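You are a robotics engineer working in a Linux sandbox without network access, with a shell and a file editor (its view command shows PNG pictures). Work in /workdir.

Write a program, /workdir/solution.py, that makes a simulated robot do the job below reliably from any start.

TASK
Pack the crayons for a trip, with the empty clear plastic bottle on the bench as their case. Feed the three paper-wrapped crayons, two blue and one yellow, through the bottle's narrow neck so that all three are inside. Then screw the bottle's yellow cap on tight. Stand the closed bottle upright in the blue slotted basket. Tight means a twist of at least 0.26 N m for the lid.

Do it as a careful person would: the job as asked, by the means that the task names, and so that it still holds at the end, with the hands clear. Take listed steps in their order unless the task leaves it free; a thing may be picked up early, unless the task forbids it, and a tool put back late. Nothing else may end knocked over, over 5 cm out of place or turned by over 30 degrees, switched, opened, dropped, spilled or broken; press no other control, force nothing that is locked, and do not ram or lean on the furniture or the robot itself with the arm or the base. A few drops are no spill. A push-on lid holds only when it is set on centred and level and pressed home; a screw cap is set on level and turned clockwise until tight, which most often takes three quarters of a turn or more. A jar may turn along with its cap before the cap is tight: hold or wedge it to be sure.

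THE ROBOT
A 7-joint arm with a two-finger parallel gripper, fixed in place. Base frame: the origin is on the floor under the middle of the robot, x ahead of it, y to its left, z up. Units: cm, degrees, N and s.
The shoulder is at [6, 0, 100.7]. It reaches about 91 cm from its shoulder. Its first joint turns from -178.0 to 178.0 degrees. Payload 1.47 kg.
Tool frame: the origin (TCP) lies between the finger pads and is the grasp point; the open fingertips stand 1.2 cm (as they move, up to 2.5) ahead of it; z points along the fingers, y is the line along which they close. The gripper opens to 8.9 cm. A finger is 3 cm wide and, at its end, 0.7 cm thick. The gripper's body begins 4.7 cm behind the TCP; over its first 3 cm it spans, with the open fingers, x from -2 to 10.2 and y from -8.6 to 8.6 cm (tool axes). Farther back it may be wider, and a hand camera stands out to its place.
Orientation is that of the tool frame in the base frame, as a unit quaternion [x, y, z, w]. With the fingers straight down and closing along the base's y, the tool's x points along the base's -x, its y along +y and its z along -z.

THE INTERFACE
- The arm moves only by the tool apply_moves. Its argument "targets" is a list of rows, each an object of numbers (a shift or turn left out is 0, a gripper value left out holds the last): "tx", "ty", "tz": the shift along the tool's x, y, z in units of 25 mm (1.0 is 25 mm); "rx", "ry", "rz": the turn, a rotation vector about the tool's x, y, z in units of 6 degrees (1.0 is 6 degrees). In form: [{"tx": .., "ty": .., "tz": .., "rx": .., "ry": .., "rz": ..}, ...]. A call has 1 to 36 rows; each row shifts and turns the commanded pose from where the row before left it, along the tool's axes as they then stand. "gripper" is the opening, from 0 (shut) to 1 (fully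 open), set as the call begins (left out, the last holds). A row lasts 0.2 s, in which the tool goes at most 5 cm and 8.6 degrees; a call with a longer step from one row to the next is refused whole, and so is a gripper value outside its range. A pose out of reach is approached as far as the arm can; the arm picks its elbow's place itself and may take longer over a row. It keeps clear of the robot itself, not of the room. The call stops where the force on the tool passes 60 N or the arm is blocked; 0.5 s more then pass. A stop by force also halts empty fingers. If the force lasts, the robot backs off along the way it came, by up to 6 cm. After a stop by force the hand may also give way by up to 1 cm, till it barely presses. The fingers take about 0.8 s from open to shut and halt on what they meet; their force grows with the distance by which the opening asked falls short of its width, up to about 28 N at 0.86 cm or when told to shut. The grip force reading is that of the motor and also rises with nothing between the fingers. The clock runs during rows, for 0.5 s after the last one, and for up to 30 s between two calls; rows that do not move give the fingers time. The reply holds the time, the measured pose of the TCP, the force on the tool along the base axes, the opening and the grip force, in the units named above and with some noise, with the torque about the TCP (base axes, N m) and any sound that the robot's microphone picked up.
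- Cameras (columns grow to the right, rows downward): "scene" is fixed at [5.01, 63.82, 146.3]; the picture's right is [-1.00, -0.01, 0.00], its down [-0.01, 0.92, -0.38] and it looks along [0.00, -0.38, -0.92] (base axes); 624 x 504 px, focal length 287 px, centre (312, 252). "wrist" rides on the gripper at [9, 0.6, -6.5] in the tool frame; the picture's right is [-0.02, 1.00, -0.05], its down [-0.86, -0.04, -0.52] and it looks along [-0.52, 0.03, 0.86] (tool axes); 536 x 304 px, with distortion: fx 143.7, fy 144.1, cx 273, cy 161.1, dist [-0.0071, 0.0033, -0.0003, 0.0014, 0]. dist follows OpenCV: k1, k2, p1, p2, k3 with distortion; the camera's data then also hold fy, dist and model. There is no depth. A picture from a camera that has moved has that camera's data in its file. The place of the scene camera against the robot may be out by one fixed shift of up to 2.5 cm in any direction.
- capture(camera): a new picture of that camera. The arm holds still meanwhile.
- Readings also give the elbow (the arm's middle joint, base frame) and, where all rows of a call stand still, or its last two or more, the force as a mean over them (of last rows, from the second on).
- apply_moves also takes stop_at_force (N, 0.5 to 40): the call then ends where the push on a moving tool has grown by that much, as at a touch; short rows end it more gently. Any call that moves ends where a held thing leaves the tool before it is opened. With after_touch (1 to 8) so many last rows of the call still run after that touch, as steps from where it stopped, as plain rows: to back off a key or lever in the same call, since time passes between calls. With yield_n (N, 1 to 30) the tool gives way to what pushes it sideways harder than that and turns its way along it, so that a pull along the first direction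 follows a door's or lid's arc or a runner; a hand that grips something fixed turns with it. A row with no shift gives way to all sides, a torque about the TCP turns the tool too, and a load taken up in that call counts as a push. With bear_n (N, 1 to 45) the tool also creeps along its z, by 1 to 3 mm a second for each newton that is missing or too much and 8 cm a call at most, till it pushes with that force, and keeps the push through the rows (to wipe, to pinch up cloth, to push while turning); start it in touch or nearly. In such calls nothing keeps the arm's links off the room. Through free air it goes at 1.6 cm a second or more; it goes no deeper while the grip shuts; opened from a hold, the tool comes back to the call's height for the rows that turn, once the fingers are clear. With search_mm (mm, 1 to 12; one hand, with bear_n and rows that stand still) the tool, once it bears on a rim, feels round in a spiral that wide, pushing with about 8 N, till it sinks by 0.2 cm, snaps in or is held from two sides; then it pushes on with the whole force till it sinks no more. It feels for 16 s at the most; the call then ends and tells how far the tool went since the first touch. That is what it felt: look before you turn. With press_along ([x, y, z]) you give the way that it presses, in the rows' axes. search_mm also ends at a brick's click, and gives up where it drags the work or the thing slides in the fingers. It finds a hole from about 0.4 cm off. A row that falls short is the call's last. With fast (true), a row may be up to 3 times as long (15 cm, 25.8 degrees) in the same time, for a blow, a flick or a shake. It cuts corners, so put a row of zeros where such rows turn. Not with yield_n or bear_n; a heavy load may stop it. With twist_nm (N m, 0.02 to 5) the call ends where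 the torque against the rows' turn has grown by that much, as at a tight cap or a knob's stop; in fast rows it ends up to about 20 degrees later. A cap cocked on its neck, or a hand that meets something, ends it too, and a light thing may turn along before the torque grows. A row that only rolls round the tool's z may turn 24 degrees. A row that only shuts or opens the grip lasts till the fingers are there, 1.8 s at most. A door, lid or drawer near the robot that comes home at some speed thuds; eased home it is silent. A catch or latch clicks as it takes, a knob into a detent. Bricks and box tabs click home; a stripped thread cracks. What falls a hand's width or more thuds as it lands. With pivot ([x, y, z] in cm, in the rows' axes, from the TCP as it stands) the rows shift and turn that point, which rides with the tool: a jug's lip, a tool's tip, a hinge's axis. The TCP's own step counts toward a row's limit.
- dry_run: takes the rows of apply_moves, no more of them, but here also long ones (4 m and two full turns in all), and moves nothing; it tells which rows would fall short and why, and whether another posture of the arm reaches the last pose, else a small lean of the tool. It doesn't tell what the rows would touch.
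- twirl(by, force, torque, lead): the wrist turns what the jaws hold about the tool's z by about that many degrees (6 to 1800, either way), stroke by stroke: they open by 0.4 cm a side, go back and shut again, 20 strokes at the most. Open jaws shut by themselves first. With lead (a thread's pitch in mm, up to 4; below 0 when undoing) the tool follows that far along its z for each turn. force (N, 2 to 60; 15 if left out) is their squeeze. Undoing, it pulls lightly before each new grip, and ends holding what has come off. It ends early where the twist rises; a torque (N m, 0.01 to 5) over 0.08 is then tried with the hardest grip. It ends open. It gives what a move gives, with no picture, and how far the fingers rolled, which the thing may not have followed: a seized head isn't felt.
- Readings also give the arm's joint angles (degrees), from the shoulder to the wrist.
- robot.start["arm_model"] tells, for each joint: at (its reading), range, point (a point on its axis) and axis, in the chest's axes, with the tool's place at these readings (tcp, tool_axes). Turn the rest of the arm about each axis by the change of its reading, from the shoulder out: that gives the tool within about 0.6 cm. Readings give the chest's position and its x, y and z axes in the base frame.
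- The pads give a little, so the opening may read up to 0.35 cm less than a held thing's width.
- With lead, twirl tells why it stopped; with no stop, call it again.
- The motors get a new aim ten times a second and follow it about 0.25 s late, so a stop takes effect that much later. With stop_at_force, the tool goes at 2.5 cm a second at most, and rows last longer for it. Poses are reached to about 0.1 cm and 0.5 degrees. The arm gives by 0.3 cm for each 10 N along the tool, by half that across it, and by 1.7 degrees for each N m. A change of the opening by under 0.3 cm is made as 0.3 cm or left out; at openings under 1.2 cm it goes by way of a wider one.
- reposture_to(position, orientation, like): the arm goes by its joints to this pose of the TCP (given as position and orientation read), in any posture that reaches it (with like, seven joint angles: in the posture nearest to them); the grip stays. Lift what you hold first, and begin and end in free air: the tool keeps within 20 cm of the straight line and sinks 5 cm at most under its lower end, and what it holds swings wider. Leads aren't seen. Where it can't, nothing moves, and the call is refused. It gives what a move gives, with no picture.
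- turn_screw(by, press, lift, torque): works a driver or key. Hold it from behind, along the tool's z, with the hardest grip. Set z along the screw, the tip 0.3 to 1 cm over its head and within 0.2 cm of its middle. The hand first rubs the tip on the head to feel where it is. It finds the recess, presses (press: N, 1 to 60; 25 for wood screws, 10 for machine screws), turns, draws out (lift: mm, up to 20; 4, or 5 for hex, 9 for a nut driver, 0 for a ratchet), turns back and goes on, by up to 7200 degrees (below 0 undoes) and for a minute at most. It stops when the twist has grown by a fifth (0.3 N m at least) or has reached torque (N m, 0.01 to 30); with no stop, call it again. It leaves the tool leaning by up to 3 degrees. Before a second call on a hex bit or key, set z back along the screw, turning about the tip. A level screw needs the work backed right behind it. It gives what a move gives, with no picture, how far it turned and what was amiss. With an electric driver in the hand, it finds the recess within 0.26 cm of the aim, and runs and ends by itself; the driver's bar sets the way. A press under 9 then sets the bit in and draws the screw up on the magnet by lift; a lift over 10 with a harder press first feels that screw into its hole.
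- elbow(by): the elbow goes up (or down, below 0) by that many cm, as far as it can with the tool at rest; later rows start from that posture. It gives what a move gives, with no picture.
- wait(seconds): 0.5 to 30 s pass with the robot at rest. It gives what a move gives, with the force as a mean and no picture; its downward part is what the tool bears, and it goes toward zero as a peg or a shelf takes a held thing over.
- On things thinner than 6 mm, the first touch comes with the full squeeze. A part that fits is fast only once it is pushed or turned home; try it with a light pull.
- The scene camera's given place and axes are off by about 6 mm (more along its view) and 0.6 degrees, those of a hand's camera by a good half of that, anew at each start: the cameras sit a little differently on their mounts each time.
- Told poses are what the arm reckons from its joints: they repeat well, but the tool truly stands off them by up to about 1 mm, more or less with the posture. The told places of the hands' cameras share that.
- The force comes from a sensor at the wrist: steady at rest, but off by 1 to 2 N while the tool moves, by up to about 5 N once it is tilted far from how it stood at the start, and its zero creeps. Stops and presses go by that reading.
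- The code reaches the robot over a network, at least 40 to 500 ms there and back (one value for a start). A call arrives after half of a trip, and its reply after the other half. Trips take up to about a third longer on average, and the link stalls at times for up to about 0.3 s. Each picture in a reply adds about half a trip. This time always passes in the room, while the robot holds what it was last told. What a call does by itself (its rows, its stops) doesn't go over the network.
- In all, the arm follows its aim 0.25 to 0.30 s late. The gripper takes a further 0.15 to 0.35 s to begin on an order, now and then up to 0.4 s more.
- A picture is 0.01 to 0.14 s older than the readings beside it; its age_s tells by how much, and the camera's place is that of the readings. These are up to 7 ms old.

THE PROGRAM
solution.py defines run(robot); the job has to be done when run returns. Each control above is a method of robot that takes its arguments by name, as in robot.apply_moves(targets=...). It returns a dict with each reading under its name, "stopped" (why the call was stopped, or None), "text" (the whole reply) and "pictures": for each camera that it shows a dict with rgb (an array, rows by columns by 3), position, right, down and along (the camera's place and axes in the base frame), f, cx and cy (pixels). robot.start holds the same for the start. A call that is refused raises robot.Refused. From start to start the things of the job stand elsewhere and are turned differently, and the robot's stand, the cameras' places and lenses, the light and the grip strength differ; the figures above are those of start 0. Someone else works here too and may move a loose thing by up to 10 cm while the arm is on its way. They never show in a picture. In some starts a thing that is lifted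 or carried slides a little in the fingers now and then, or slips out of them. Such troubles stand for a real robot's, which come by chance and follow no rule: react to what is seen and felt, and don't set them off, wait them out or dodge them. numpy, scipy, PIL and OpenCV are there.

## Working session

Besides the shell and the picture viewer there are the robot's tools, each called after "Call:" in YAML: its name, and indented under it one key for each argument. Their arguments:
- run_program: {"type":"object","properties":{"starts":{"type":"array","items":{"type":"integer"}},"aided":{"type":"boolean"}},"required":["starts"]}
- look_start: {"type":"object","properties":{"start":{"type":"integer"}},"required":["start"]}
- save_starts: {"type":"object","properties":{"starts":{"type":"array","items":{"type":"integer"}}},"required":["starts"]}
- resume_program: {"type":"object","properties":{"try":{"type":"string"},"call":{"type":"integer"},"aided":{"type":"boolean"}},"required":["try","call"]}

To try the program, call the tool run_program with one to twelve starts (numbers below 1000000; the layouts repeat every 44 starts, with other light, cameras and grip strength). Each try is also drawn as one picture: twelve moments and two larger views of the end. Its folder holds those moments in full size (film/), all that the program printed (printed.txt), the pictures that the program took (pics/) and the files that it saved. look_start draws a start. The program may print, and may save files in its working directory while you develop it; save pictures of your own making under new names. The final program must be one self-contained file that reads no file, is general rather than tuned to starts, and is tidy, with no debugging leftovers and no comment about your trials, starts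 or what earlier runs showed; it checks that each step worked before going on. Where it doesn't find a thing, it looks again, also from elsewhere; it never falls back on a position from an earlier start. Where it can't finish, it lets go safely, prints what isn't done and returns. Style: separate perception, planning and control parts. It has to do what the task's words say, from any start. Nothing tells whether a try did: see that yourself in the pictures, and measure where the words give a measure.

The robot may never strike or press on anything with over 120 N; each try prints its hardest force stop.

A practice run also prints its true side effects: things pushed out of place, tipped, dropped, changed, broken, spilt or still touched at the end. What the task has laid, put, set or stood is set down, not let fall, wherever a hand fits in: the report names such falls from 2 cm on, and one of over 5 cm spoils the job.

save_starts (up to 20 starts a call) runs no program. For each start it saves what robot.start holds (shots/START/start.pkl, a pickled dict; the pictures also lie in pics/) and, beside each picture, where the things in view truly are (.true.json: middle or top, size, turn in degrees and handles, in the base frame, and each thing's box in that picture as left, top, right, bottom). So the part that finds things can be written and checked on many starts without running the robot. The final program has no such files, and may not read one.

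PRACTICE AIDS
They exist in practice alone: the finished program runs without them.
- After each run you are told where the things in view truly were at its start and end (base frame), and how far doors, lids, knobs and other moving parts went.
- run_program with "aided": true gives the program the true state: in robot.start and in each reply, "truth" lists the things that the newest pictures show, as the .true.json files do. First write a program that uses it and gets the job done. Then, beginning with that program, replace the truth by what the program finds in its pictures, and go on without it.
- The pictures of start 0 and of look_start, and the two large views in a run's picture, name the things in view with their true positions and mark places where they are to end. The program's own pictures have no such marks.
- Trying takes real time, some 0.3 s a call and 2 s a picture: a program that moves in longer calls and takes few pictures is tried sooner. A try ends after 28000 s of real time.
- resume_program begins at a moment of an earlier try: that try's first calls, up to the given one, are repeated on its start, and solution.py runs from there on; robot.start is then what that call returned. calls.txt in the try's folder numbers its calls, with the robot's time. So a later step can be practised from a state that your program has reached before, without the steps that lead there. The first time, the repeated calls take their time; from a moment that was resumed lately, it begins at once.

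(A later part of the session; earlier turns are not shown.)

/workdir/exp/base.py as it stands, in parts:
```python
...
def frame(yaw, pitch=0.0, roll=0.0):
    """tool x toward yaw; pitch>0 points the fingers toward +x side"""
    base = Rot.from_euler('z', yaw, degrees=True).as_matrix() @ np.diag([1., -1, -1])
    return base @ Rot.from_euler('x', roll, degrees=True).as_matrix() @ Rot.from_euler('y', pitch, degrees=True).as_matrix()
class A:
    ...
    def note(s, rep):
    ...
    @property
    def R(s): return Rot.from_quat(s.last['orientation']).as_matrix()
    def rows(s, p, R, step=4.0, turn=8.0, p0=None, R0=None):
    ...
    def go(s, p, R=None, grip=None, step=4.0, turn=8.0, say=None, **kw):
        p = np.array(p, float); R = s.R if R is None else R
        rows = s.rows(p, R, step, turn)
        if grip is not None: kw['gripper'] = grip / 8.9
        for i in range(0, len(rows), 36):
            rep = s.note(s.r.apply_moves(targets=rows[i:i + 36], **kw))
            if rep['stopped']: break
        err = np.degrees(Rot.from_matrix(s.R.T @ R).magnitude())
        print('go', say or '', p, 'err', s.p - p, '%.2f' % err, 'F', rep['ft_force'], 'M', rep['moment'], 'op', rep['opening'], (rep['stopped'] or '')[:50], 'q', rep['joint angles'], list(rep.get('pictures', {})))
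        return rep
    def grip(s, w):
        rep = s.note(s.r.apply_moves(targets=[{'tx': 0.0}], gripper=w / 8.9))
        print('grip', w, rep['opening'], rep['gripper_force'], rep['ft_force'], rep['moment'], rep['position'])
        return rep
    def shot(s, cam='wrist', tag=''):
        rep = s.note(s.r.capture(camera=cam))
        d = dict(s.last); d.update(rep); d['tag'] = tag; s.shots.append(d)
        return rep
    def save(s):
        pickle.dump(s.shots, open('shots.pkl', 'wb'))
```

View /workdir/tmp/m1.png

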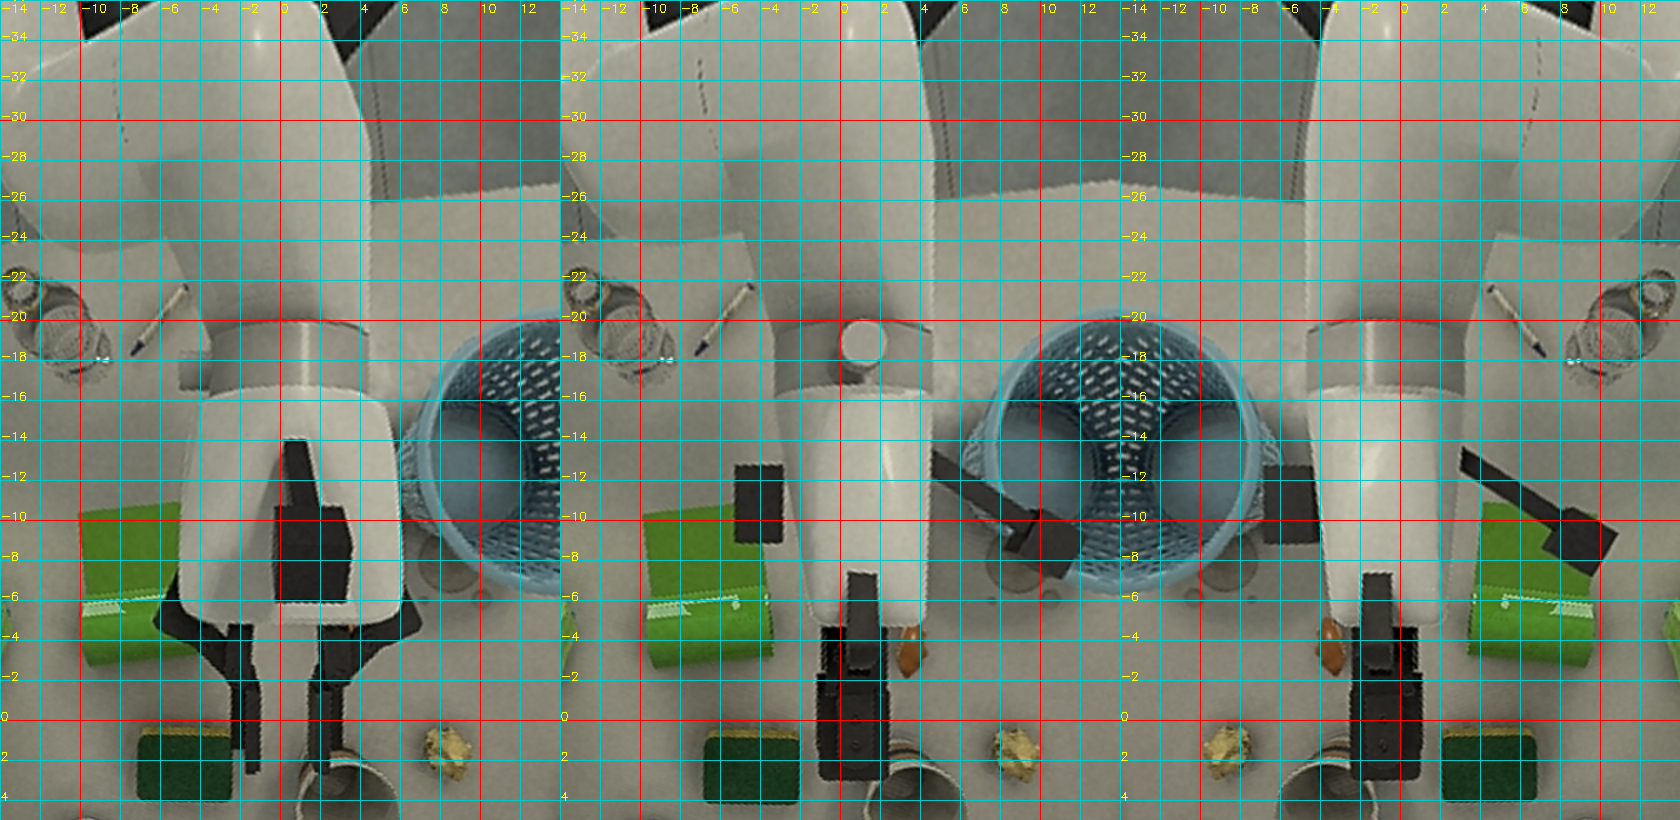

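Call:
resume_program:
  try: "007_start14"
  call: 29
  aided: true

```text
start 14: the program ran to its end; ended at 133 s after 65 calls; force stops 0; side effects: bottle/cap is still touched; picture: runs/008_start14/film.png
truly, at the start (base frame, cm): crayon middle [21.2, 39.1, 75.6], turned 89.0 degrees; crayon middle [0.3, 54.6, 75.6], turned 3.0 degrees; crayon middle [8.2, 59.1, 75.6], turned -53.0 degrees; water bottle middle [17.5, 46.9, 85.8], turned -60.0 degrees; blue waste basket top [54.8, 30.7, 75.5], turned 45.0 degrees; waste basket middle [54.8, 30.7, 85.7], turned 45.0 degrees; lid middle [37.0, 37.4, 75.8], turned 40.0 degrees
truly, at the end (base frame, cm): crayon middle [21.2, 39.1, 75.6], turned 89.0 degrees; bottle top [17.5, 47.1, 75.6], turned 178.0 degrees; crayon middle [0.3, 54.6, 75.6], turned 3.0 degrees; crayon middle [8.2, 59.1, 75.6], turned -53.0 degrees; water bottle middle [17.5, 47.1, 85.8], turned 178.0 degrees; blue waste basket top [54.8, 30.7, 75.5], turned 45.0 degrees; lid middle [17.5, 47.1, 96.2], turned 155.0 degrees; green basket's bag middle [23.8, 78.4, 89.0]; green basket's bag drawstring middle [24.0, 79.3, 89.3]; waste basket middle [24.0, 78.3, 85.7], turned 44.0 degrees; outer folded bag strip middle [39.2, 62.5, 76.4], its own corners [[27.4, 59.5, 75.2], [35.7, 50.8, 75.2], [43.4, 58.2, 75.2], [35.2, 66.9, 75.2]], 37% lying open; orange peel middle [23.9, 78.3, 83.2], turned 114.0 degrees; bin bag roll middle [40.7, 63.9, 77.1], turned -46.0 degrees; inner folded bag strip middle [40.7, 63.8, 76.8], its own corners [[35.2, 66.9, 75.2], [43.5, 58.3, 75.2], [45.1, 59.7, 75.3], [36.8, 68.4, 75.3]], 15% lying open; wad of stained kitchen paper middle [24.1, 78.5, 79.1], turned 129.0 degrees; paper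 ball middle [48.6, 50.0, 77.5], turned 3.0 degrees
truly, parts that move: spray bottle trigger turns from 0 (shut) to 20 (open) degrees: -0 at the start, -0 to -0 on the way, -0 at the end
 allow a turn about the tool's z of: [190.0, -180.0]
    position: [17.38, 46.97, 98.26] | ft_force: [0.2, 0.1, 30.9] | moment: [-0.11, 0.06, 0.14] | opening: 3.13 | gripper_force: 27.7 | joints allow a turn about the tool's z of: [150.0, -230.0]
  bottle [17.4, 47.1, 85.8] 28.0 0 lid [17.4, 47.1, 96.2] 4.0 rel 336.0 tool -119.9
    position: [17.42, 47.03, 98.28] | ft_force: [0.6, -0.2, 30.0] | moment: [-0.15, -0.24, 0.14] | opening: 3.13 | gripper_force: 28.3 | joints allow a turn about the tool's z of: [110.0, -270.0]
  bottle [17.5, 47.1, 85.8] -14.0 0 lid [17.5, 47.1, 96.2] -38.0 rel 336.0 tool -161.9
    position: [17.44, 46.96, 98.25] | ft_force: [0.2, -0.3, 29.9] | moment: [-0.34, -0.04, 0.15] | opening: 3.13 | gripper_force: 28.3 | joints allow a turn about the tool's z of: [70.0, -310.0]
  bottle [17.5, 46.9, 85.8] -56.0 0 lid [17.5, 46.9, 96.2] -79.0 rel 337.0 tool 156.1
go  [17.44 46.96 98.25] err [0.01 0.1  0.01] 0.20 F [0.3, 0.3, -0.3] M [-0.03, 0.05, 0.01] op 4.25  q [55.9, 38.2, 39.0, 68.1, 156.3, -80.9, 116.3] []
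grip 4.2 4.25 0.0 [0.2, 0.3, -0.2] [-0.04, 0.04, 0.0] [17.45, 47.07, 98.27]
go  [17.5 46.9 98.3] err [0.03 0.02 0.03] 0.19 F [0.5, 0.0, -0.2] M [0.0, 0.06, 0.0] op 4.25  q [43.2, 49.9, 71.2, 70.6, 133.6, -89.0, -13.2] []
grip 0 3.13 27.4 [0.3, 0.0, -0.2] [0.0, 0.04, 0.0] [17.49, 46.92, 98.33]
  bottle [17.5, 47.0, 85.8] -56.0 0 lid [17.5, 47.0, 96.2] -79.0 rel 337.0 tool -60.3
    position: [17.54, 46.94, 98.3] | ft_force: [3.3, -0.7, 40.0] | mean force: [2.51, -0.09, 29.44] | moment: [-0.14, 0.11, 0.03] | opening: 3.13 | gripper_force: 27.5 | joints allow a turn about the tool's z of: [210.0, -170.0]
    position: [17.36, 47.02, 98.32] | ft_force: [0.1, -0.2, 39.6] | moment: [-0.1, -0.04, 0.2] | opening: 3.13 | gripper_force: 27.9 | joints allow a turn about the tool's z of: [170.0, -210.0]
  bottle [17.4, 47.1, 85.8] -98.0 0 lid [17.4, 47.1, 96.2] -121.0 rel 337.0 tool -101.9
    position: [17.34, 47.03, 98.3] | ft_force: [0.2, -0.8, 40.8] | moment: [-0.14, -0.07, 0.17] | opening: 3.13 | gripper_force: 27.6 | joints allow a turn about the tool's z of: [130.0, -250.0]
  bottle [17.4, 47.1, 85.8] -140.0 0 lid [17.4, 47.1, 96.2] -163.0 rel 337.0 tool -143.8
    position: [17.41, 47.09, 98.27] | ft_force: [0.4, 0.5, 39.4] | moment: [-0.14, 0.01, 0.18] | opening: 3.16 | gripper_force: 28.1 | joints allow a turn about the tool's z of: [90.0, -290.0]
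  bottle [17.5, 47.1, 85.8] 178.0 0 lid [17.5, 47.1, 96.2] 155.0 rel 337.0 tool 174.1
```

```bash
cd /workdir; cut -c1-170 runs/008_start14/printed.txt
```

```text
go  [17.55 46.91 98.46] err [-0.02  0.01  0.  ] 0.32 F [0.0, -0.3, -0.4] M [0.05, 0.0, 0.0] op 4.15  q [70.5, 34.2, 10.3, 67.1, 174.2, -79.0, 176.5] []
grip 4.2 4.15 0.0 [0.0, -0.3, -0.3] [0.05, 0.0, 0.0] [17.53, 46.92, 98.46]
go  [17.5 46.9 98.3] err [ 0.02 -0.01  0.03] 0.38 F [0.3, -0.1, -0.3] M [0.01, 0.05, 0.0] op 4.15  q [51.1, 40.6, 48.8, 68.9, 150.3, -82.7, 48.5] []
grip 0 3.16 28.1 [0.2, -0.1, -0.1] [0.03, 0.02, 0.0] [17.52, 46.89, 98.33]
  bottle [17.5, 46.9, 85.8] -62.0 0 lid [17.5, 46.9, 96.3] 63.0 rel 125.0 tool -132.4
    position: [17.5, 46.9, 98.32] | ft_force: [0.4, -0.3, 8.9] | mean force: [0.38, -0.34, 7.33] | moment: [-0.09, 0.02, 0.0] | opening: 3.16 | gripper_force: 27.7 | join
    position: [17.47, 46.91, 98.28] | ft_force: [0.0, 0.1, 7.0] | moment: [-0.08, 0.02, 0.0] | opening: 3.16 | gripper_force: 27.7 | joints allow a turn about the tool's 
  bottle [17.5, 46.9, 85.8] -62.0 0 lid [17.5, 46.9, 96.3] 21.0 rel 83.0 tool -174.4
    position: [17.49, 46.9, 98.22] | ft_force: [0.0, 0.2, 7.0] | moment: [-0.13, 0.06, 0.01] | opening: 3.16 | gripper_force: 28.4 | joints allow a turn about the tool's 
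  bottle [17.5, 46.9, 85.8] -63.0 0 lid [17.5, 46.9, 96.2] -20.0 rel 43.0 tool 143.9
    position: [17.51, 46.89, 98.17] | ft_force: [0.0, 0.2, 7.2] | moment: [-0.09, 0.09, 0.01] | opening: 3.16 | gripper_force: 27.4 | joints allow a turn about the tool's
  bottle [17.5, 46.9, 85.8] -63.0 0 lid [17.5, 46.8, 96.2] -63.0 rel 0.0 tool 101.9
go  [17.51 46.89 98.17] err [ 0.02 -0.02  0.  ] 0.28 F [0.1, 0.0, -0.2] M [0.0, 0.01, 0.0] op 4.15  q [64.1, 35.3, 22.1, 67.7, 167.1, -79.3, 163.1] []
grip 4.2 4.15 0.0 [0.1, 0.0, -0.2] [0.0, 0.01, 0.0] [17.53, 46.87, 98.17]
go  [17.5 46.9 98.3] err [-0.04 -0.01 -0.06] 0.25 F [0.3, 0.0, 0.0] M [0.0, 0.04, -0.01] op 4.15  q [48.2, 43.1, 55.9, 69.5, 145.2, -84.1, 33.7] []
grip 0 3.13 27.7 [0.3, 0.0, 1.3] [0.01, 0.03, -0.01] [17.48, 46.89, 98.28]
  bottle [17.5, 46.9, 85.8] -63.0 0 lid [17.5, 46.9, 96.2] -63.0 rel 0.0 tool -114.3
    position: [17.5, 46.89, 98.28] | ft_force: [0.7, -0.3, 7.9] | mean force: [0.73, -0.3, 6.95] | moment: [-0.04, 0.04, 0.0] | opening: 3.13 | gripper_force: 28.0 | join
    position: [17.48, 46.88, 98.25] | ft_force: [0.6, 0.0, 7.2] | moment: [-0.1, 0.06, 0.03] | opening: 3.13 | gripper_force: 27.6 | joints allow a turn about the tool's 
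  bottle [17.5, 46.9, 85.8] -81.0 0 lid [17.5, 46.9, 96.2] -104.0 rel 337.0 tool -156.1
    position: [17.48, 46.86, 98.25] | ft_force: [0.7, 0.0, 7.7] | moment: [-0.13, 0.1, 0.03] | opening: 3.13 | gripper_force: 27.7 | joints allow a turn about the tool's 
  bottle [17.5, 46.8, 85.8] -123.0 0 lid [17.5, 46.8, 96.2] -146.0 rel 337.0 tool 161.9
    position: [17.51, 46.82, 98.25] | ft_force: [0.7, -0.5, 9.1] | moment: [-0.15, 0.07, 0.04] | opening: 3.13 | gripper_force: 27.6 | joints allow a turn about the tool'
  bottle [17.5, 46.8, 85.8] -165.0 0 lid [17.5, 46.8, 96.2] 172.0 rel 337.0 tool 119.7
go  [17.51 46.82 98.25] err [-0.01 -0.01  0.  ] 0.16 F [0.1, 0.2, -0.3] M [-0.02, 0.01, -0.01] op 4.25  q [60.6, 36.0, 28.7, 68.2, 163.2, -79.7, 147.8] []
grip 4.2 4.25 0.1 [0.1, 0.2, -0.3] [-0.03, 0.02, 0.0] [17.51, 46.81, 98.25]
go  [17.5 46.9 98.3] err [ 0.02 -0.03  0.06] 0.32 F [0.1, -0.1, -0.3] M [0.01, 0.02, 0.0] op 4.25  q [45.9, 45.4, 61.9, 69.8, 141.0, -85.8, 18.5] []
grip 0 3.16 27.7 [0.2, 0.0, -0.2] [0.0, 0.03, 0.0] [17.53, 46.87, 98.34]
  bottle [17.5, 46.8, 85.8] -165.0 0 lid [17.5, 46.8, 96.2] 172.0 rel 337.0 tool -96.5
    position: [17.51, 46.87, 98.34] | ft_force: [1.1, -0.8, 19.9] | mean force: [0.95, -0.53, 16.98] | moment: [-0.16, 0.04, 0.01] | opening: 3.16 | gripper_force: 27.9 |
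    position: [17.47, 46.92, 98.34] | ft_force: [-0.9, 0.4, 21.2] | moment: [-0.09, 0.0, 0.09] | opening: 3.16 | gripper_force: 28.3 | joints allow a turn about the tool'
  bottle [17.4, 46.9, 85.8] 153.0 0 lid [17.4, 46.9, 96.2] 130.0 rel 337.0 tool -137.9
    position: [17.55, 46.87, 98.34] | ft_force: [1.0, 0.0, 20.1] | moment: [-0.12, 0.04, 0.08] | opening: 3.16 | gripper_force: 28.2 | joints allow a turn about the tool'
  bottle [17.5, 46.9, 85.8] 111.0 0 lid [17.5, 46.9, 96.2] 88.0 rel 337.0 tool 179.9
    position: [17.53, 46.89, 98.34] | ft_force: [0.7, -0.2, 20.7] | moment: [-0.32, 0.19, 0.08] | opening: 3.16 | gripper_force: 28.0 | joints allow a turn about the tool
  bottle [17.5, 47.0, 85.8] 69.0 0 lid [17.5, 47.0, 96.2] 46.0 rel 337.0 tool 138.1
go  [17.53 46.89 98.34] err [-0.03  0.01  0.  ] 0.19 F [-0.1, 0.0, -0.3] M [0.01, -0.02, 0.0] op 4.15  q [58.1, 37.2, 34.2, 67.9, 159.6, -80.6, 132.1] []
grip 4.2 4.15 0.1 [0.0, -0.3, -0.3] [0.04, 0.0, 0.0] [17.5, 46.9, 98.35]
go  [17.5 46.9 98.3] err [-0.03 -0.02  0.  ] 0.23 F [-0.2, 0.3, -0.3] M [-0.04, -0.04, 0.0] op 4.15  q [44.5, 47.7, 66.9, 70.2, 137.0, -87.5, 2.9] []
grip 0 3.13 28.1 [-0.1, 0.4, -0.2] [-0.05, -0.01, 0.0] [17.48, 46.88, 98.28]
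  bottle [17.5, 47.0, 85.8] 69.0 0 lid [17.5, 47.0, 96.2] 46.0 rel 337.0 tool -78.4
    position: [17.49, 46.86, 98.27] | ft_force: [1.7, 0.0, 31.2] | mean force: [1.41, -0.03, 23.82] | moment: [-0.25, 0.09, 0.01] | opening: 3.13 | gripper_force: 27.5 | 
    position: [17.38, 46.97, 98.26] | ft_force: [0.2, 0.1, 30.9] | moment: [-0.11, 0.06, 0.14] | opening: 3.13 | gripper_force: 27.7 | joints allow a turn about the tool'
  bottle [17.4, 47.1, 85.8] 28.0 0 lid [17.4, 47.1, 96.2] 4.0 rel 336.0 tool -119.9
    position: [17.42, 47.03, 98.28] | ft_force: [0.6, -0.2, 30.0] | moment: [-0.15, -0.24, 0.14] | opening: 3.13 | gripper_force: 28.3 | joints allow a turn about the too
  bottle [17.5, 47.1, 85.8] -14.0 0 lid [17.5, 47.1, 96.2] -38.0 rel 336.0 tool -161.9
    position: [17.44, 46.96, 98.25] | ft_force: [0.2, -0.3, 29.9] | moment: [-0.34, -0.04, 0.15] | opening: 3.13 | gripper_force: 28.3 | joints allow a turn about the too
  bottle [17.5, 46.9, 85.8] -56.0 0 lid [17.5, 46.9, 96.2] -79.0 rel 337.0 tool 156.1
go  [17.44 46.96 98.25] err [0.01 0.1  0.01] 0.20 F [0.3, 0.3, -0.3] M [-0.03, 0.05, 0.01] op 4.25  q [55.9, 38.2, 39.0, 68.1, 156.3, -80.9, 116.3] []
grip 4.2 4.25 0.0 [0.2, 0.3, -0.2] [-0.04, 0.04, 0.0] [17.45, 47.07, 98.27]
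go  [17.5 46.9 98.3] err [0.03 0.02 0.03] 0.19 F [0.5, 0.0, -0.2] M [0.0, 0.06, 0.0] op 4.25  q [43.2, 49.9, 71.2, 70.6, 133.6, -89.0, -13.2] []
grip 0 3.13 27.4 [0.3, 0.0, -0.2] [0.0, 0.04, 0.0] [17.49, 46.92, 98.33]
  bottle [17.5, 47.0, 85.8] -56.0 0 lid [17.5, 47.0, 96.2] -79.0 rel 337.0 tool -60.3
    position: [17.54, 46.94, 98.3] | ft_force: [3.3, -0.7, 40.0] | mean force: [2.51, -0.09, 29.44] | moment: [-0.14, 0.11, 0.03] | opening: 3.13 | gripper_force: 27.5 | 
    position: [17.36, 47.02, 98.32] | ft_force: [0.1, -0.2, 39.6] | moment: [-0.1, -0.04, 0.2] | opening: 3.13 | gripper_force: 27.9 | joints allow a turn about the tool'
  bottle [17.4, 47.1, 85.8] -98.0 0 lid [17.4, 47.1, 96.2] -121.0 rel 337.0 tool -101.9
    position: [17.34, 47.03, 98.3] | ft_force: [0.2, -0.8, 40.8] | moment: [-0.14, -0.07, 0.17] | opening: 3.13 | gripper_force: 27.6 | joints allow a turn about the tool
  bottle [17.4, 47.1, 85.8] -140.0 0 lid [17.4, 47.1, 96.2] -163.0 rel 337.0 tool -143.8
    position: [17.41, 47.09, 98.27] | ft_force: [0.4, 0.5, 39.4] | moment: [-0.14, 0.01, 0.18] | opening: 3.16 | gripper_force: 28.1 | joints allow a turn about the tool'
  bottle [17.5, 47.1, 85.8] 178.0 0 lid [17.5, 47.1, 96.2] 155.0 rel 337.0 tool 174.1
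```

```bash
cd /workdir; cat >> exp/base.py <<'E'
def short(r):
    L = r['text'].split('\n')
    print('   ', ' | '.join(l for l in L if not l.startswith(('chest', 'elbow', 'orientation', 'joint', 'time', 'gripper_f'))))
def state(a):
    a.shot(); b, l = a.truth['water bottle'], a.truth['lid']
    print('  bottle', b['centre'], b['yaw'], b['tilt'], 'lid', l['centre'], l['yaw'], 'rel', (l['yaw'] - b['yaw']) % 360, 'tool', np.degrees(np.arctan2(a.R[1, 0], a.R[0, 0])).round(1))
def run(robot):
    a = A(robot)
    try: body(a, robot)
    finally: a.save()
def repo(a, p, R, like):
    r = a.note(a.r.reposture_to(position=list(map(float, p)), orientation=Rot.from_matrix(R).as_quat().tolist(), like=like)); print('repo', r['position'], r['joint angles'], r['time'])
E
cat > exp/e4.py <<'E'
def trial(a, robot, name):
    print('=====', name)
    for bear in (25, 44):
        r = a.note(robot.apply_moves(targets=[{'rz': 0}] * 8, bear_n=bear)); short(r)
        for k in range(5):
            r = a.note(robot.apply_moves(targets=[{'rz': 0.1}] * 2, bear_n=bear)); short(r)
        for tw in (0.1, 0.1, 0.1):
            r = a.note(robot.apply_moves(targets=[{'rz': 0.3}] * 4, bear_n=bear, twist_nm=tw)); short(r)
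    state(a)
    a.go(a.p + [0, 0, 1], step=0.5)
def body(a, robot):
    a.go(a.p, grip=4.5); a.go(a.p + [0, 0, 20])
    repo(a, [17.5, 47.1, 115], frame(150), [76, 0, 0, 90, 0, 90, -70])
    state(a); B = np.array(a.truth['lid']['centre'])
    a.go([B[0], B[1], 98.3], frame(150)); a.grip(0)
    trial(a, robot, 'bench')
    a.go([B[0], B[1], 101], frame(120)); a.go([34.5, 58, 100], frame(120)); a.go([34.5, 58, 97], step=0.2, stop_at_force=3)
    trial(a, robot, 'sheet'); a.shot('scene')
    a.go([30, 45, 104], frame(40)); a.go([35, 35, 122], frame(40, 15)); a.go([50, 27.7, 122], frame(32, 15)); a.shot()
    a.go([54.8, 30.7, 106], frame(32, 0)); a.go([54.8, 30.7, 101], frame(80, 0)); a.go([54.8, 30.7, 97], step=0.2, stop_at_force=3)
    trial(a, robot, 'basket'); a.shot('scene')
    print(a.truth['waste basket'])
E
cat exp/base.py exp/e4.py > solution.py
```

```text
(no output)
```

Call:
resume_program:
  try: "008_start14"
  call: 93
  aided: true

```text
start 14: the program ran to its end; ended at 257 s after 78 calls; force stops 0; side effects: bottle/cap is still touched; picture: runs/009_start14/film.png
truly, at the start (base frame, cm): crayon middle [21.2, 39.1, 75.6], turned 89.0 degrees; crayon middle [0.3, 54.6, 75.6], turned 3.0 degrees; crayon middle [8.2, 59.1, 75.6], turned -53.0 degrees; water bottle middle [17.5, 46.9, 85.8], turned -60.0 degrees; blue waste basket top [54.8, 30.7, 75.5], turned 45.0 degrees; waste basket middle [54.8, 30.7, 85.7], turned 45.0 degrees; lid middle [37.0, 37.4, 75.8], turned 40.0 degrees
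truly, at the end (base frame, cm): crayon middle [21.2, 39.1, 75.6], turned 89.0 degrees; bottle top [53.0, 30.2, 76.3], turned 53.0 degrees; crayon middle [0.3, 54.6, 75.6], turned 3.0 degrees; crayon middle [8.2, 59.1, 75.6], turned -53.0 degrees; water bottle middle [54.3, 30.6, 86.4], turned 53.0 degrees; lid middle [55.6, 31.1, 96.7], turned 30.0 degrees; waste basket middle [54.8, 30.7, 85.7], turned 45.0 degrees; paper ball middle [48.6, 50.0, 77.5], turned 3.0 degrees; orange peel middle [57.3, 52.3, 75.8], turned 59.0 degrees; orange peel middle [77.0, 35.1, 75.8], turned 172.0 degrees; paper ball middle [71.7, 53.5, 77.7], turned 10.0 degrees; paper cup middle [64.2, 62.6, 80.8], turned 23.0 degrees; kitchen roll middle [89.1, 46.6, 87.3], turned 70.0 degrees; outer folded bag strip middle [39.2, 62.5, 76.4], its own corners [[27.4, 59.6, 75.2], [35.7, 50.8, 75.2], [43.4, 58.2, 75.2], [35.2, 66.9, 75.2]], 37% lying open; bin bag roll middle [40.7, 63.9, 77.1], turned -46.0 degrees; inner folded bag strip middle [40.7, 63.8, 76.8], its own corners [[35.2, 66.9, 75.2], [43.5, 58.3, 75.2], [45.1, 59.7, 75.3], [36.8, 68.4, 75.3]], 15% lying open
 | opening: 3.13 | stops so far: 1
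    position: [55.12, 30.94, 98.61] | ft_force: [-1.8, -0.1, 23.9] | moment: [-0.05, 0.34, 0.07] | opening: 3.13 | stops so far: 1
    position: [55.08, 31.0, 98.58] | ft_force: [-1.8, -0.1, 25.5] | moment: [-0.05, 0.44, 0.07] | opening: 3.13 | stops so far: 1
    position: [55.07, 30.98, 98.58] | ft_force: [-1.4, -0.2, 25.2] | moment: [-0.07, 0.37, 0.08] | opening: 3.13 | stops so far: 1
    position: [55.06, 30.95, 98.58] | ft_force: [-1.3, -0.2, 23.7] | moment: [0.03, 0.29, 0.08] | opening: 3.13 | stops so far: 1
    position: [55.14, 30.91, 98.58] | ft_force: [-1.1, -0.2, 24.8] | moment: [0.0, 0.22, 0.08] | opening: 3.13 | stops so far: 1
    position: [55.12, 30.96, 98.58] | ft_force: [-0.6, 0.0, 24.6] | moment: [0.02, 0.1, 0.08] | opening: 3.13 | stops so far: 1
    position: [55.15, 30.97, 98.6] | ft_force: [-0.8, -0.2, 24.5] | moment: [0.1, 0.11, 0.09] | opening: 3.13 | stops so far: 1
    position: [55.48, 31.18, 98.57] | ft_force: [-0.2, 0.4, 44.3] | mean force: [-0.46, 0.28, 39.4] | moment: [0.14, 0.17, 0.04] | opening: 3.13 | stops so far: 1
    position: [55.52, 31.14, 98.56] | ft_force: [-0.1, 1.0, 44.5] | moment: [0.08, 0.2, 0.16] | opening: 3.13 | stops so far: 1
    position: [55.55, 31.14, 98.54] | ft_force: [0.1, 0.6, 43.8] | moment: [0.07, 0.13, 0.15] | opening: 3.13 | stops so far: 1
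    position: [55.5, 31.17, 98.53] | ft_force: [0.0, 0.8, 42.2] | moment: [0.15, 0.01, 0.14] | opening: 3.13 | stops so far: 1
    position: [55.51, 31.11, 98.56] | ft_force: [0.4, 0.3, 43.9] | moment: [0.12, 0.08, 0.15] | opening: 3.13 | stops so far: 1
    position: [55.57, 31.15, 98.55] | ft_force: [0.0, 0.3, 43.7] | moment: [0.12, 0.09, 0.16] | opening: 3.13 | stops so far: 1
    position: [55.6, 31.15, 98.54] | ft_force: [0.7, 0.4, 44.0] | moment: [-0.02, 0.07, 0.14] | opening: 3.13 | stops so far: 1
    position: [55.68, 31.09, 98.51] | ft_force: [1.2, 0.2, 43.9] | moment: [-0.03, -0.02, 0.15] | opening: 3.13 | stops so far: 1
    position: [55.65, 31.04, 98.49] | ft_force: [1.2, 0.2, 44.0] | moment: [-0.02, -0.06, 0.15] | opening: 3.13 | stops so far: 1
  bottle [54.4, 30.6, 86.4] 53.0 8 lid [55.7, 31.1, 96.7] 30.0 rel 337.0 tool 25.2
go  [55.65 31.04 99.49] err [-0.15  0.   -0.97] 0.44 F [1.5, 0.4, 31.6] M [0.14, -0.26, 0.05] op 3.13  q [51.5, 21.1, -23.8, 89.1, 9.5, 69.0, 1.0] []
{'name': 'waste basket', 'centre': [54.8, 30.7, 85.7], 'size': [20.7, 20.7, 21.0], 'yaw': 45.0, 'tilt': 0, 'foot_top_z': [75.2, 96.2]}
```

```bash
cd /workdir; cut -c1-220 runs/009_start14/printed.txt
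```

```text
go  [17.4  47.1  98.27] err [0.04 0.07 0.  ] 0.11 F [0.1, -0.1, -0.2] M [0.01, 0.0, 0.0] op 4.43  q [53.5, 38.6, 43.5, 69.3, 153.4, -80.5, 100.2] []
go  [ 17.44  47.17 118.27] err [  0.08  -0.07 -12.64] 1.23 F [0.1, 0.1, -0.4] M [-0.01, 0.02, 0.0] op 4.43  q [65.7, 40.3, 27.0, 47.9, 162.6, -94.9, 91.8] []
repo [17.56, 47.11, 115.03] [75.5, 4.0, 0.7, 81.9, 0.0, 94.1, -73.8] 142.7
  bottle [17.6, 47.2, 85.8] 178.0 0 lid [17.6, 47.2, 96.2] 155.0 rel 337.0 tool 150.0
go  [17.6 47.2 98.3] err [-0.04  0.03  0.  ] 0.09 F [0.1, -0.2, 0.2] M [0.02, 0.01, 0.0] op 4.43  q [73.7, 2.6, 2.6, 111.2, -0.1, 66.2, -73.8] []
grip 0 3.13 28.1 [0.1, -0.2, 0.0] [0.03, 0.02, 0.0] [17.56, 47.21, 98.27]
===== bench
    position: [17.6, 47.52, 98.24] | ft_force: [-0.9, -2.5, 24.3] | mean force: [-0.62, -2.45, 20.14] | moment: [-0.47, 0.23, 0.0] | opening: 3.13
    position: [17.62, 47.56, 98.24] | ft_force: [-0.5, -0.1, 23.3] | moment: [-0.39, 0.12, 0.06] | opening: 3.13
    position: [17.64, 47.56, 98.24] | ft_force: [0.9, -1.8, 25.1] | moment: [-0.36, 0.26, 0.1] | opening: 3.13
    position: [17.64, 47.57, 98.24] | ft_force: [0.7, -1.6, 25.3] | moment: [-0.44, 0.19, 0.1] | opening: 3.13
    position: [17.65, 47.6, 98.23] | ft_force: [-0.1, -1.2, 24.9] | moment: [-0.41, 0.36, 0.12] | opening: 3.13
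    position: [17.67, 47.63, 98.23] | ft_force: [1.1, -1.3, 24.7] | moment: [-0.39, 0.29, 0.11] | opening: 3.13
    position: [17.68, 47.61, 98.23] | ft_force: [1.2, -1.0, 24.4] | moment: [-0.27, 0.23, 0.09] | opening: 3.13
    position: [17.67, 47.62, 98.23] | ft_force: [1.0, -1.0, 24.0] | moment: [-0.19, 0.21, 0.1] | opening: 3.13
    position: [17.66, 47.65, 98.23] | ft_force: [0.8, -1.2, 24.1] | moment: [-0.21, 0.23, 0.1] | opening: 3.13
    position: [17.69, 47.83, 98.23] | ft_force: [-0.8, -5.1, 43.6] | mean force: [-0.82, -4.72, 40.46] | moment: [-0.22, 0.2, 0.03] | opening: 3.16
    position: [17.67, 47.91, 98.21] | ft_force: [-1.2, -5.1, 43.6] | moment: [-0.18, 0.17, 0.07] | opening: 3.16
    position: [17.67, 47.96, 98.2] | ft_force: [-1.9, -4.1, 44.1] | moment: [-0.06, 0.11, 0.1] | opening: 3.16
    position: [17.65, 48.0, 98.2] | ft_force: [-1.5, -2.7, 42.4] | moment: [-0.03, 0.09, 0.11] | opening: 3.16
    position: [17.64, 48.04, 98.2] | ft_force: [-0.6, -1.3, 43.4] | moment: [-0.08, 0.13, 0.18] | opening: 3.16
    position: [17.64, 48.08, 98.2] | ft_force: [-0.7, -1.2, 43.3] | moment: [-0.09, 0.09, 0.19] | opening: 3.16
    position: [17.69, 48.13, 98.2] | ft_force: [-0.7, -1.7, 43.8] | moment: [0.03, 0.06, 0.18] | opening: 3.16
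    position: [17.72, 48.1, 98.16] | ft_force: [0.2, -0.5, 44.1] | moment: [0.14, 0.1, 0.21] | opening: 3.16
    position: [17.74, 48.11, 98.14] | ft_force: [-0.1, 0.0, 44.3] | moment: [0.03, -0.02, 0.21] | opening: 3.13
  bottle [17.7, 48.2, 85.8] 124.0 0 lid [17.8, 48.2, 96.2] 100.0 rel 336.0 tool 95.0
go  [17.74 48.11 99.14] err [-0.01 -0.06 -0.99] 0.14 F [0.4, 3.6, 30.4] M [0.28, 0.01, -0.01] op 3.13  q [73.1, 2.2, 3.2, 112.7, 0.0, 62.3, -18.7] []
go  [ 17.6  47.2 101. ] err [-0.14 -0.72 -2.33] 2.77 F [-0.2, 0.1, -0.3] M [-0.01, -0.03, 0.0] op 3.13  q [71.8, 3.2, 4.5, 109.3, -0.3, 70.3, -43.3] []
go  [ 34.5  58.  100. ] err [-0.1   0.09  0.16] 0.11 F [0.6, 0.0, 0.1] M [0.02, 0.09, 0.0] op 3.13  q [62.8, 38.2, 1.9, 57.5, -1.0, 84.4, -55.6] []
go  [34.5 58.  97. ] err [-0.05  0.01  1.23] 0.16 F [-0.1, 0.0, 1.6] M [0.01, -0.01, 0.0] op 3.13 stopped in row 13: the force on the tool changed b q [62.6, 37.5, 2.1, 61.7, -1.1, 80.8, -55.7] []
===== sheet
    position: [34.48, 58.18, 98.15] | ft_force: [-1.0, -1.7, 24.8] | mean force: [-1.15, -1.45, 19.16] | moment: [-0.36, 0.26, 0.0] | opening: 3.13
    position: [34.48, 58.19, 98.15] | ft_force: [-1.0, -1.9, 24.5] | moment: [-0.28, 0.18, 0.07] | opening: 3.13
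    position: [34.48, 58.22, 98.15] | ft_force: [-0.9, -1.8, 24.6] | moment: [-0.26, 0.17, 0.08] | opening: 3.13
    position: [34.5, 58.23, 98.15] | ft_force: [0.3, 0.2, 24.1] | moment: [-0.28, 0.16, 0.08] | opening: 3.13
    position: [34.5, 58.22, 98.15] | ft_force: [0.4, 0.0, 24.1] | moment: [-0.26, 0.19, 0.08] | opening: 3.13
    position: [34.48, 58.25, 98.14] | ft_force: [0.4, 0.0, 24.5] | moment: [-0.26, 0.17, 0.08] | opening: 3.13
    position: [34.53, 58.26, 98.13] | ft_force: [-0.5, -0.5, 25.1] | moment: [-0.12, 0.11, 0.1] | opening: 3.13
    position: [34.6, 58.2, 98.16] | ft_force: [0.0, -0.4, 24.3] | moment: [-0.08, 0.11, 0.11] | opening: 3.13
    position: [34.57, 58.27, 98.14] | ft_force: [0.0, -0.7, 24.0] | moment: [-0.04, 0.08, 0.09] | opening: 3.13
    position: [34.63, 58.5, 98.13] | ft_force: [-1.8, -4.1, 43.1] | mean force: [-1.7, -3.82, 39.58] | moment: [-0.09, 0.23, 0.04] | opening: 3.13
    position: [34.6, 58.48, 98.12] | ft_force: [-1.9, -4.2, 42.9] | moment: [-0.06, 0.18, 0.09] | opening: 3.13
    position: [34.6, 58.52, 98.11] | ft_force: [-2.3, -3.7, 42.4] | moment: [0.09, 0.11, 0.12] | opening: 3.13
    position: [34.58, 58.54, 98.11] | ft_force: [-1.9, -3.1, 44.3] | moment: [0.01, 0.11, 0.11] | opening: 3.13
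    position: [34.59, 58.58, 98.12] | ft_force: [-2.1, -2.7, 43.3] | moment: [0.09, 0.1, 0.14] | opening: 3.13
    position: [34.59, 58.59, 98.11] | ft_force: [-1.2, -0.6, 43.0] | moment: [0.08, 0.08, 0.17] | opening: 3.13
    position: [34.73, 58.67, 98.15] | ft_force: [-0.1, -0.3, 1.9] | moment: [-0.03, 0.02, 0.0] | opening: 3.13 | stops so far: 1 | stopped in row 4: the arm was blocked; the commanded pose is now the measured one
    position: [34.87, 59.12, 98.09] | ft_force: [-1.0, -1.9, 26.6] | moment: [-0.18, -0.08, 0.06] | opening: 3.13 | stops so far: 1
    position: [34.94, 59.55, 98.08] | ft_force: [-0.4, -0.7, 2.9] | moment: [-0.09, 0.05, 0.0] | opening: 3.13 | stops so far: 1 | stopped in row 4: the torque grew by the amount asked; the commanded pose is now the meas
  bottle [35.0, 59.7, 85.8] 94.0 0 lid [35.0, 59.7, 96.2] 71.0 rel 337.0 tool 66.1
go  [34.94 59.55 99.08] err [ 0.12  0.02 -0.12] 0.00 F [0.0, -0.5, -0.4] M [0.08, 0.0, 0.0] op 3.13  q [66.9, 35.1, -4.6, 66.1, 2.9, 73.1, -3.6] []
go  [ 30.  45. 104.] err [-0.02 -0.07  0.02] 0.17 F [0.0, -0.2, 0.1] M [0.04, -0.01, 0.0] op 3.13  q [69.1, 5.9, -7.6, 98.0, 0.7, 76.2, 21.5] []
go  [ 35.  35. 122.] err [0.15 0.04 0.02] 0.22 F [-0.5, -0.4, -0.8] M [0.06, -0.08, -0.01] op 3.13  q [63.3, -11.1, -9.5, 91.1, -5.5, 85.4, 13.4] []
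go  [ 50.   27.7 122. ] err [ 0.    0.02 -0.01] 0.13 F [-0.1, -0.2, -0.6] M [0.03, -0.03, 0.0] op 3.13  q [52.2, 1.7, -20.6, 77.6, 0.8, 85.8, -0.3] []
go  [ 54.8  30.7 106. ] err [-0.03  0.03 -0.09] 0.17 F [0.2, 0.0, -0.3] M [0.01, 0.02, 0.0] op 3.13  q [52.2, 22.2, -26.7, 75.2, 9.7, 84.7, -5.7] []
go  [ 54.8  30.7 101. ] err [-0.05 -0.01  0.1 ] 0.16 F [0.0, -0.2, -0.4] M [0.05, 0.0, 0.0] op 3.13  q [47.0, 20.7, -18.6, 84.0, 6.9, 76.3, -52.1] []
go  [54.8 30.7 97. ] err [0.03 0.01 1.61] 0.20 F [-0.2, -0.1, 0.3] M [0.01, -0.03, 0.0] op 3.13 stopped in row 15: the force on the tool changed b q [46.9, 21.2, -18.2, 87.4, 6.9, 72.5, -52.1] []
===== basket
    position: [55.07, 30.92, 98.61] | ft_force: [-2.2, -0.4, 24.4] | mean force: [-1.85, -0.53, 19.41] | moment: [0.0, 0.49, 0.01] | opening: 3.13 | stops so far: 1
    position: [55.03, 30.96, 98.61] | ft_force: [-1.8, -0.3, 24.1] | moment: [0.02, 0.43, 0.07] | opening: 3.13 | stops so far: 1
    position: [55.12, 30.94, 98.61] | ft_force: [-1.8, -0.1, 23.9] | moment: [-0.05, 0.34, 0.07] | opening: 3.13 | stops so far: 1
    position: [55.08, 31.0, 98.58] | ft_force: [-1.8, -0.1, 25.5] | moment: [-0.05, 0.44, 0.07] | opening: 3.13 | stops so far: 1
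    position: [55.07, 30.98, 98.58] | ft_force: [-1.4, -0.2, 25.2] | moment: [-0.07, 0.37, 0.08] | opening: 3.13 | stops so far: 1
    position: [55.06, 30.95, 98.58] | ft_force: [-1.3, -0.2, 23.7] | moment: [0.03, 0.29, 0.08] | opening: 3.13 | stops so far: 1
    position: [55.14, 30.91, 98.58] | ft_force: [-1.1, -0.2, 24.8] | moment: [0.0, 0.22, 0.08] | opening: 3.13 | stops so far: 1
    position: [55.12, 30.96, 98.58] | ft_force: [-0.6, 0.0, 24.6] | moment: [0.02, 0.1, 0.08] | opening: 3.13 | stops so far: 1
    position: [55.15, 30.97, 98.6] | ft_force: [-0.8, -0.2, 24.5] | moment: [0.1, 0.11, 0.09] | opening: 3.13 | stops so far: 1
    position: [55.48, 31.18, 98.57] | ft_force: [-0.2, 0.4, 44.3] | mean force: [-0.46, 0.28, 39.4] | moment: [0.14, 0.17, 0.04] | opening: 3.13 | stops so far: 1
    position: [55.52, 31.14, 98.56] | ft_force: [-0.1, 1.0, 44.5] | moment: [0.08, 0.2, 0.16] | opening: 3.13 | stops so far: 1
    position: [55.55, 31.14, 98.54] | ft_force: [0.1, 0.6, 43.8] | moment: [0.07, 0.13, 0.15] | opening: 3.13 | stops so far: 1
    position: [55.5, 31.17, 98.53] | ft_force: [0.0, 0.8, 42.2] | moment: [0.15, 0.01, 0.14] | opening: 3.13 | stops so far: 1
    position: [55.51, 31.11, 98.56] | ft_force: [0.4, 0.3, 43.9] | moment: [0.12, 0.08, 0.15] | opening: 3.13 | stops so far: 1
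    position: [55.57, 31.15, 98.55] | ft_force: [0.0, 0.3, 43.7] | moment: [0.12, 0.09, 0.16] | opening: 3.13 | stops so far: 1
    position: [55.6, 31.15, 98.54] | ft_force: [0.7, 0.4, 44.0] | moment: [-0.02, 0.07, 0.14] | opening: 3.13 | stops so far: 1
    position: [55.68, 31.09, 98.51] | ft_force: [1.2, 0.2, 43.9] | moment: [-0.03, -0.02, 0.15] | opening: 3.13 | stops so far: 1
    position: [55.65, 31.04, 98.49] | ft_force: [1.2, 0.2, 44.0] | moment: [-0.02, -0.06, 0.15] | opening: 3.13 | stops so far: 1
  bottle [54.4, 30.6, 86.4] 53.0 8 lid [55.7, 31.1, 96.7] 30.0 rel 337.0 tool 25.2
go  [55.65 31.04 99.49] err [-0.15  0.   -0.97] 0.44 F [1.5, 0.4, 31.6] M [0.14, -0.26, 0.05] op 3.13  q [51.5, 21.1, -23.8, 89.1, 9.5, 69.0, 1.0] []
{'name': 'waste basket', 'centre': [54.8, 30.7, 85.7], 'size': [20.7, 20.7, 21.0], 'yaw': 45.0, 'tilt': 0, 'foot_top_z': [75.2, 96.2]}
```

View /workdir/runs/009_start14/film.png

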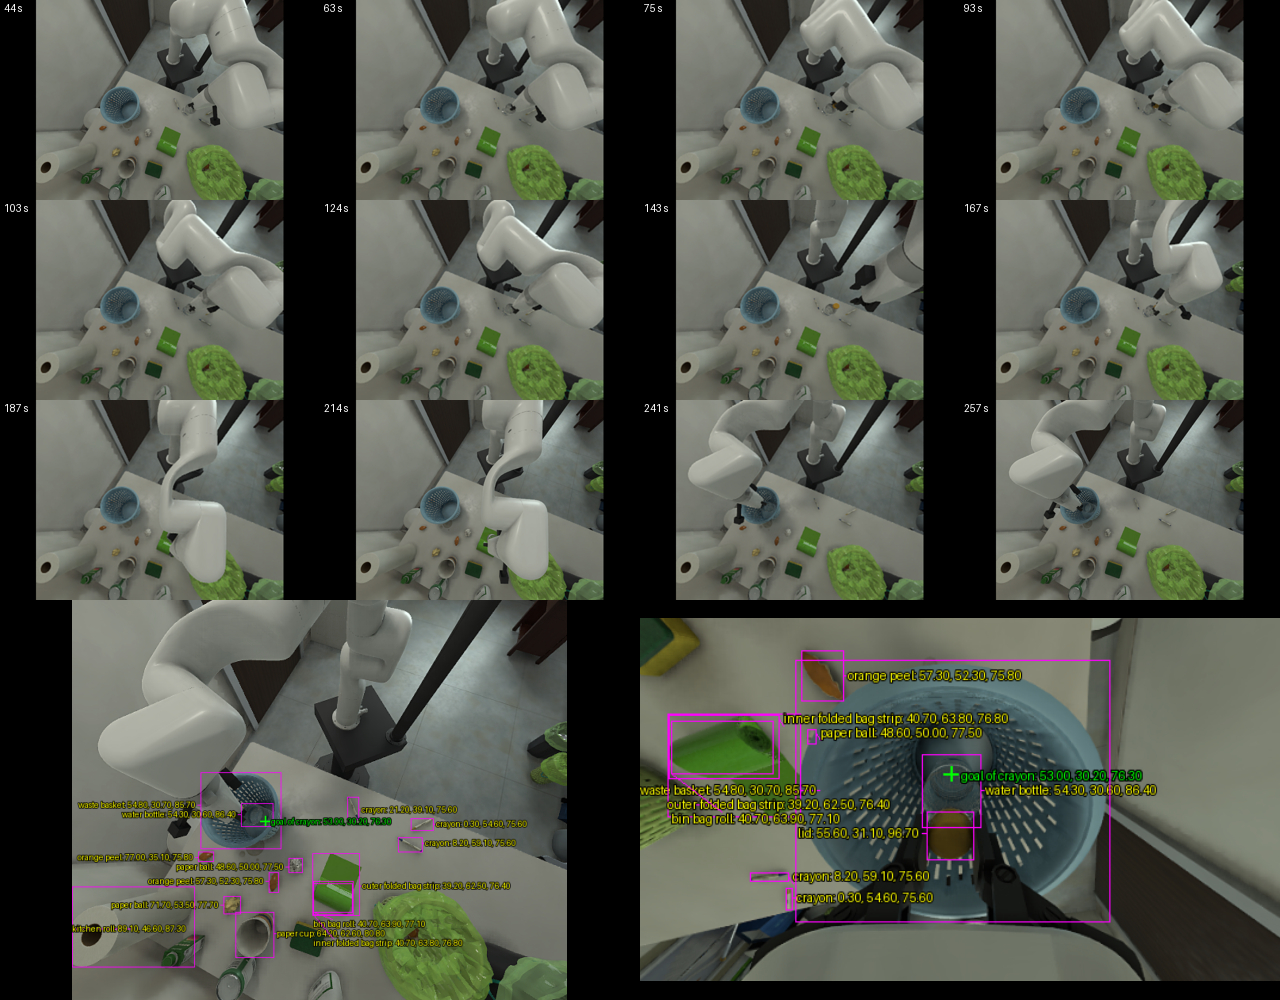

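```bash
cd /workdir; cat > exp/e5.py <<'E'
def mv(a, rows, **kw):
    r = a.note(a.r.apply_moves(targets=rows, **kw))
    F = np.array(r['ft_force']); M = np.array(r['moment']); h = 0.231
    cop = np.array([(-h * F[0] - M[1]) / max(F[2], 1), (M[0] - h * F[1]) / max(F[2], 1)]) * 100
    print('   p', a.p, 'F', F, 'M', M, 'cop', cop, 'k %.4f' % (M[2] / max(F[2], 1)), 'mu %.2f' % (np.hypot(F[0], F[1]) / max(F[2], 1)), r['opening'], r['gripper_force'], (r['stopped'] or '')[:60])
    return r
def body(a, robot):
    a.go([30, 30, 115], frame(45, 20)); a.shot(); a.shot('scene')
    B = np.array(a.truth['water bottle']['centre']); z0, zt = a.truth['water bottle']['foot_top_z']
    az = np.degrees(np.arctan2(B[1], B[0] - 6))
    a.go([B[0], B[1], zt + 6], frame(90), grip=5); a.shot()
    B = np.array(a.truth['water bottle']['centre'])
    a.go([B[0], B[1], zt + 6], frame(90), grip=5)
    a.go([B[0], B[1], zt + 1.3], step=1); a.grip(0)
    mv(a, [{'rz': 0}] * 8, bear_n=20)
    for k in range(3): mv(a, [{'rz': 0.5}] * 4, bear_n=20)
    for k in range(3): mv(a, [{'rz': -0.5}] * 4, bear_n=20)
    mv(a, [{'rz': 0}] * 8, bear_n=6)
    for k in range(6): mv(a, [{'ty': 0.05}] * 4, bear_n=6)
    a.shot(); print(a.truth['water bottle'])
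E
cat exp/base.py exp/e5.py > solution.py
```

```text
(no output)
```

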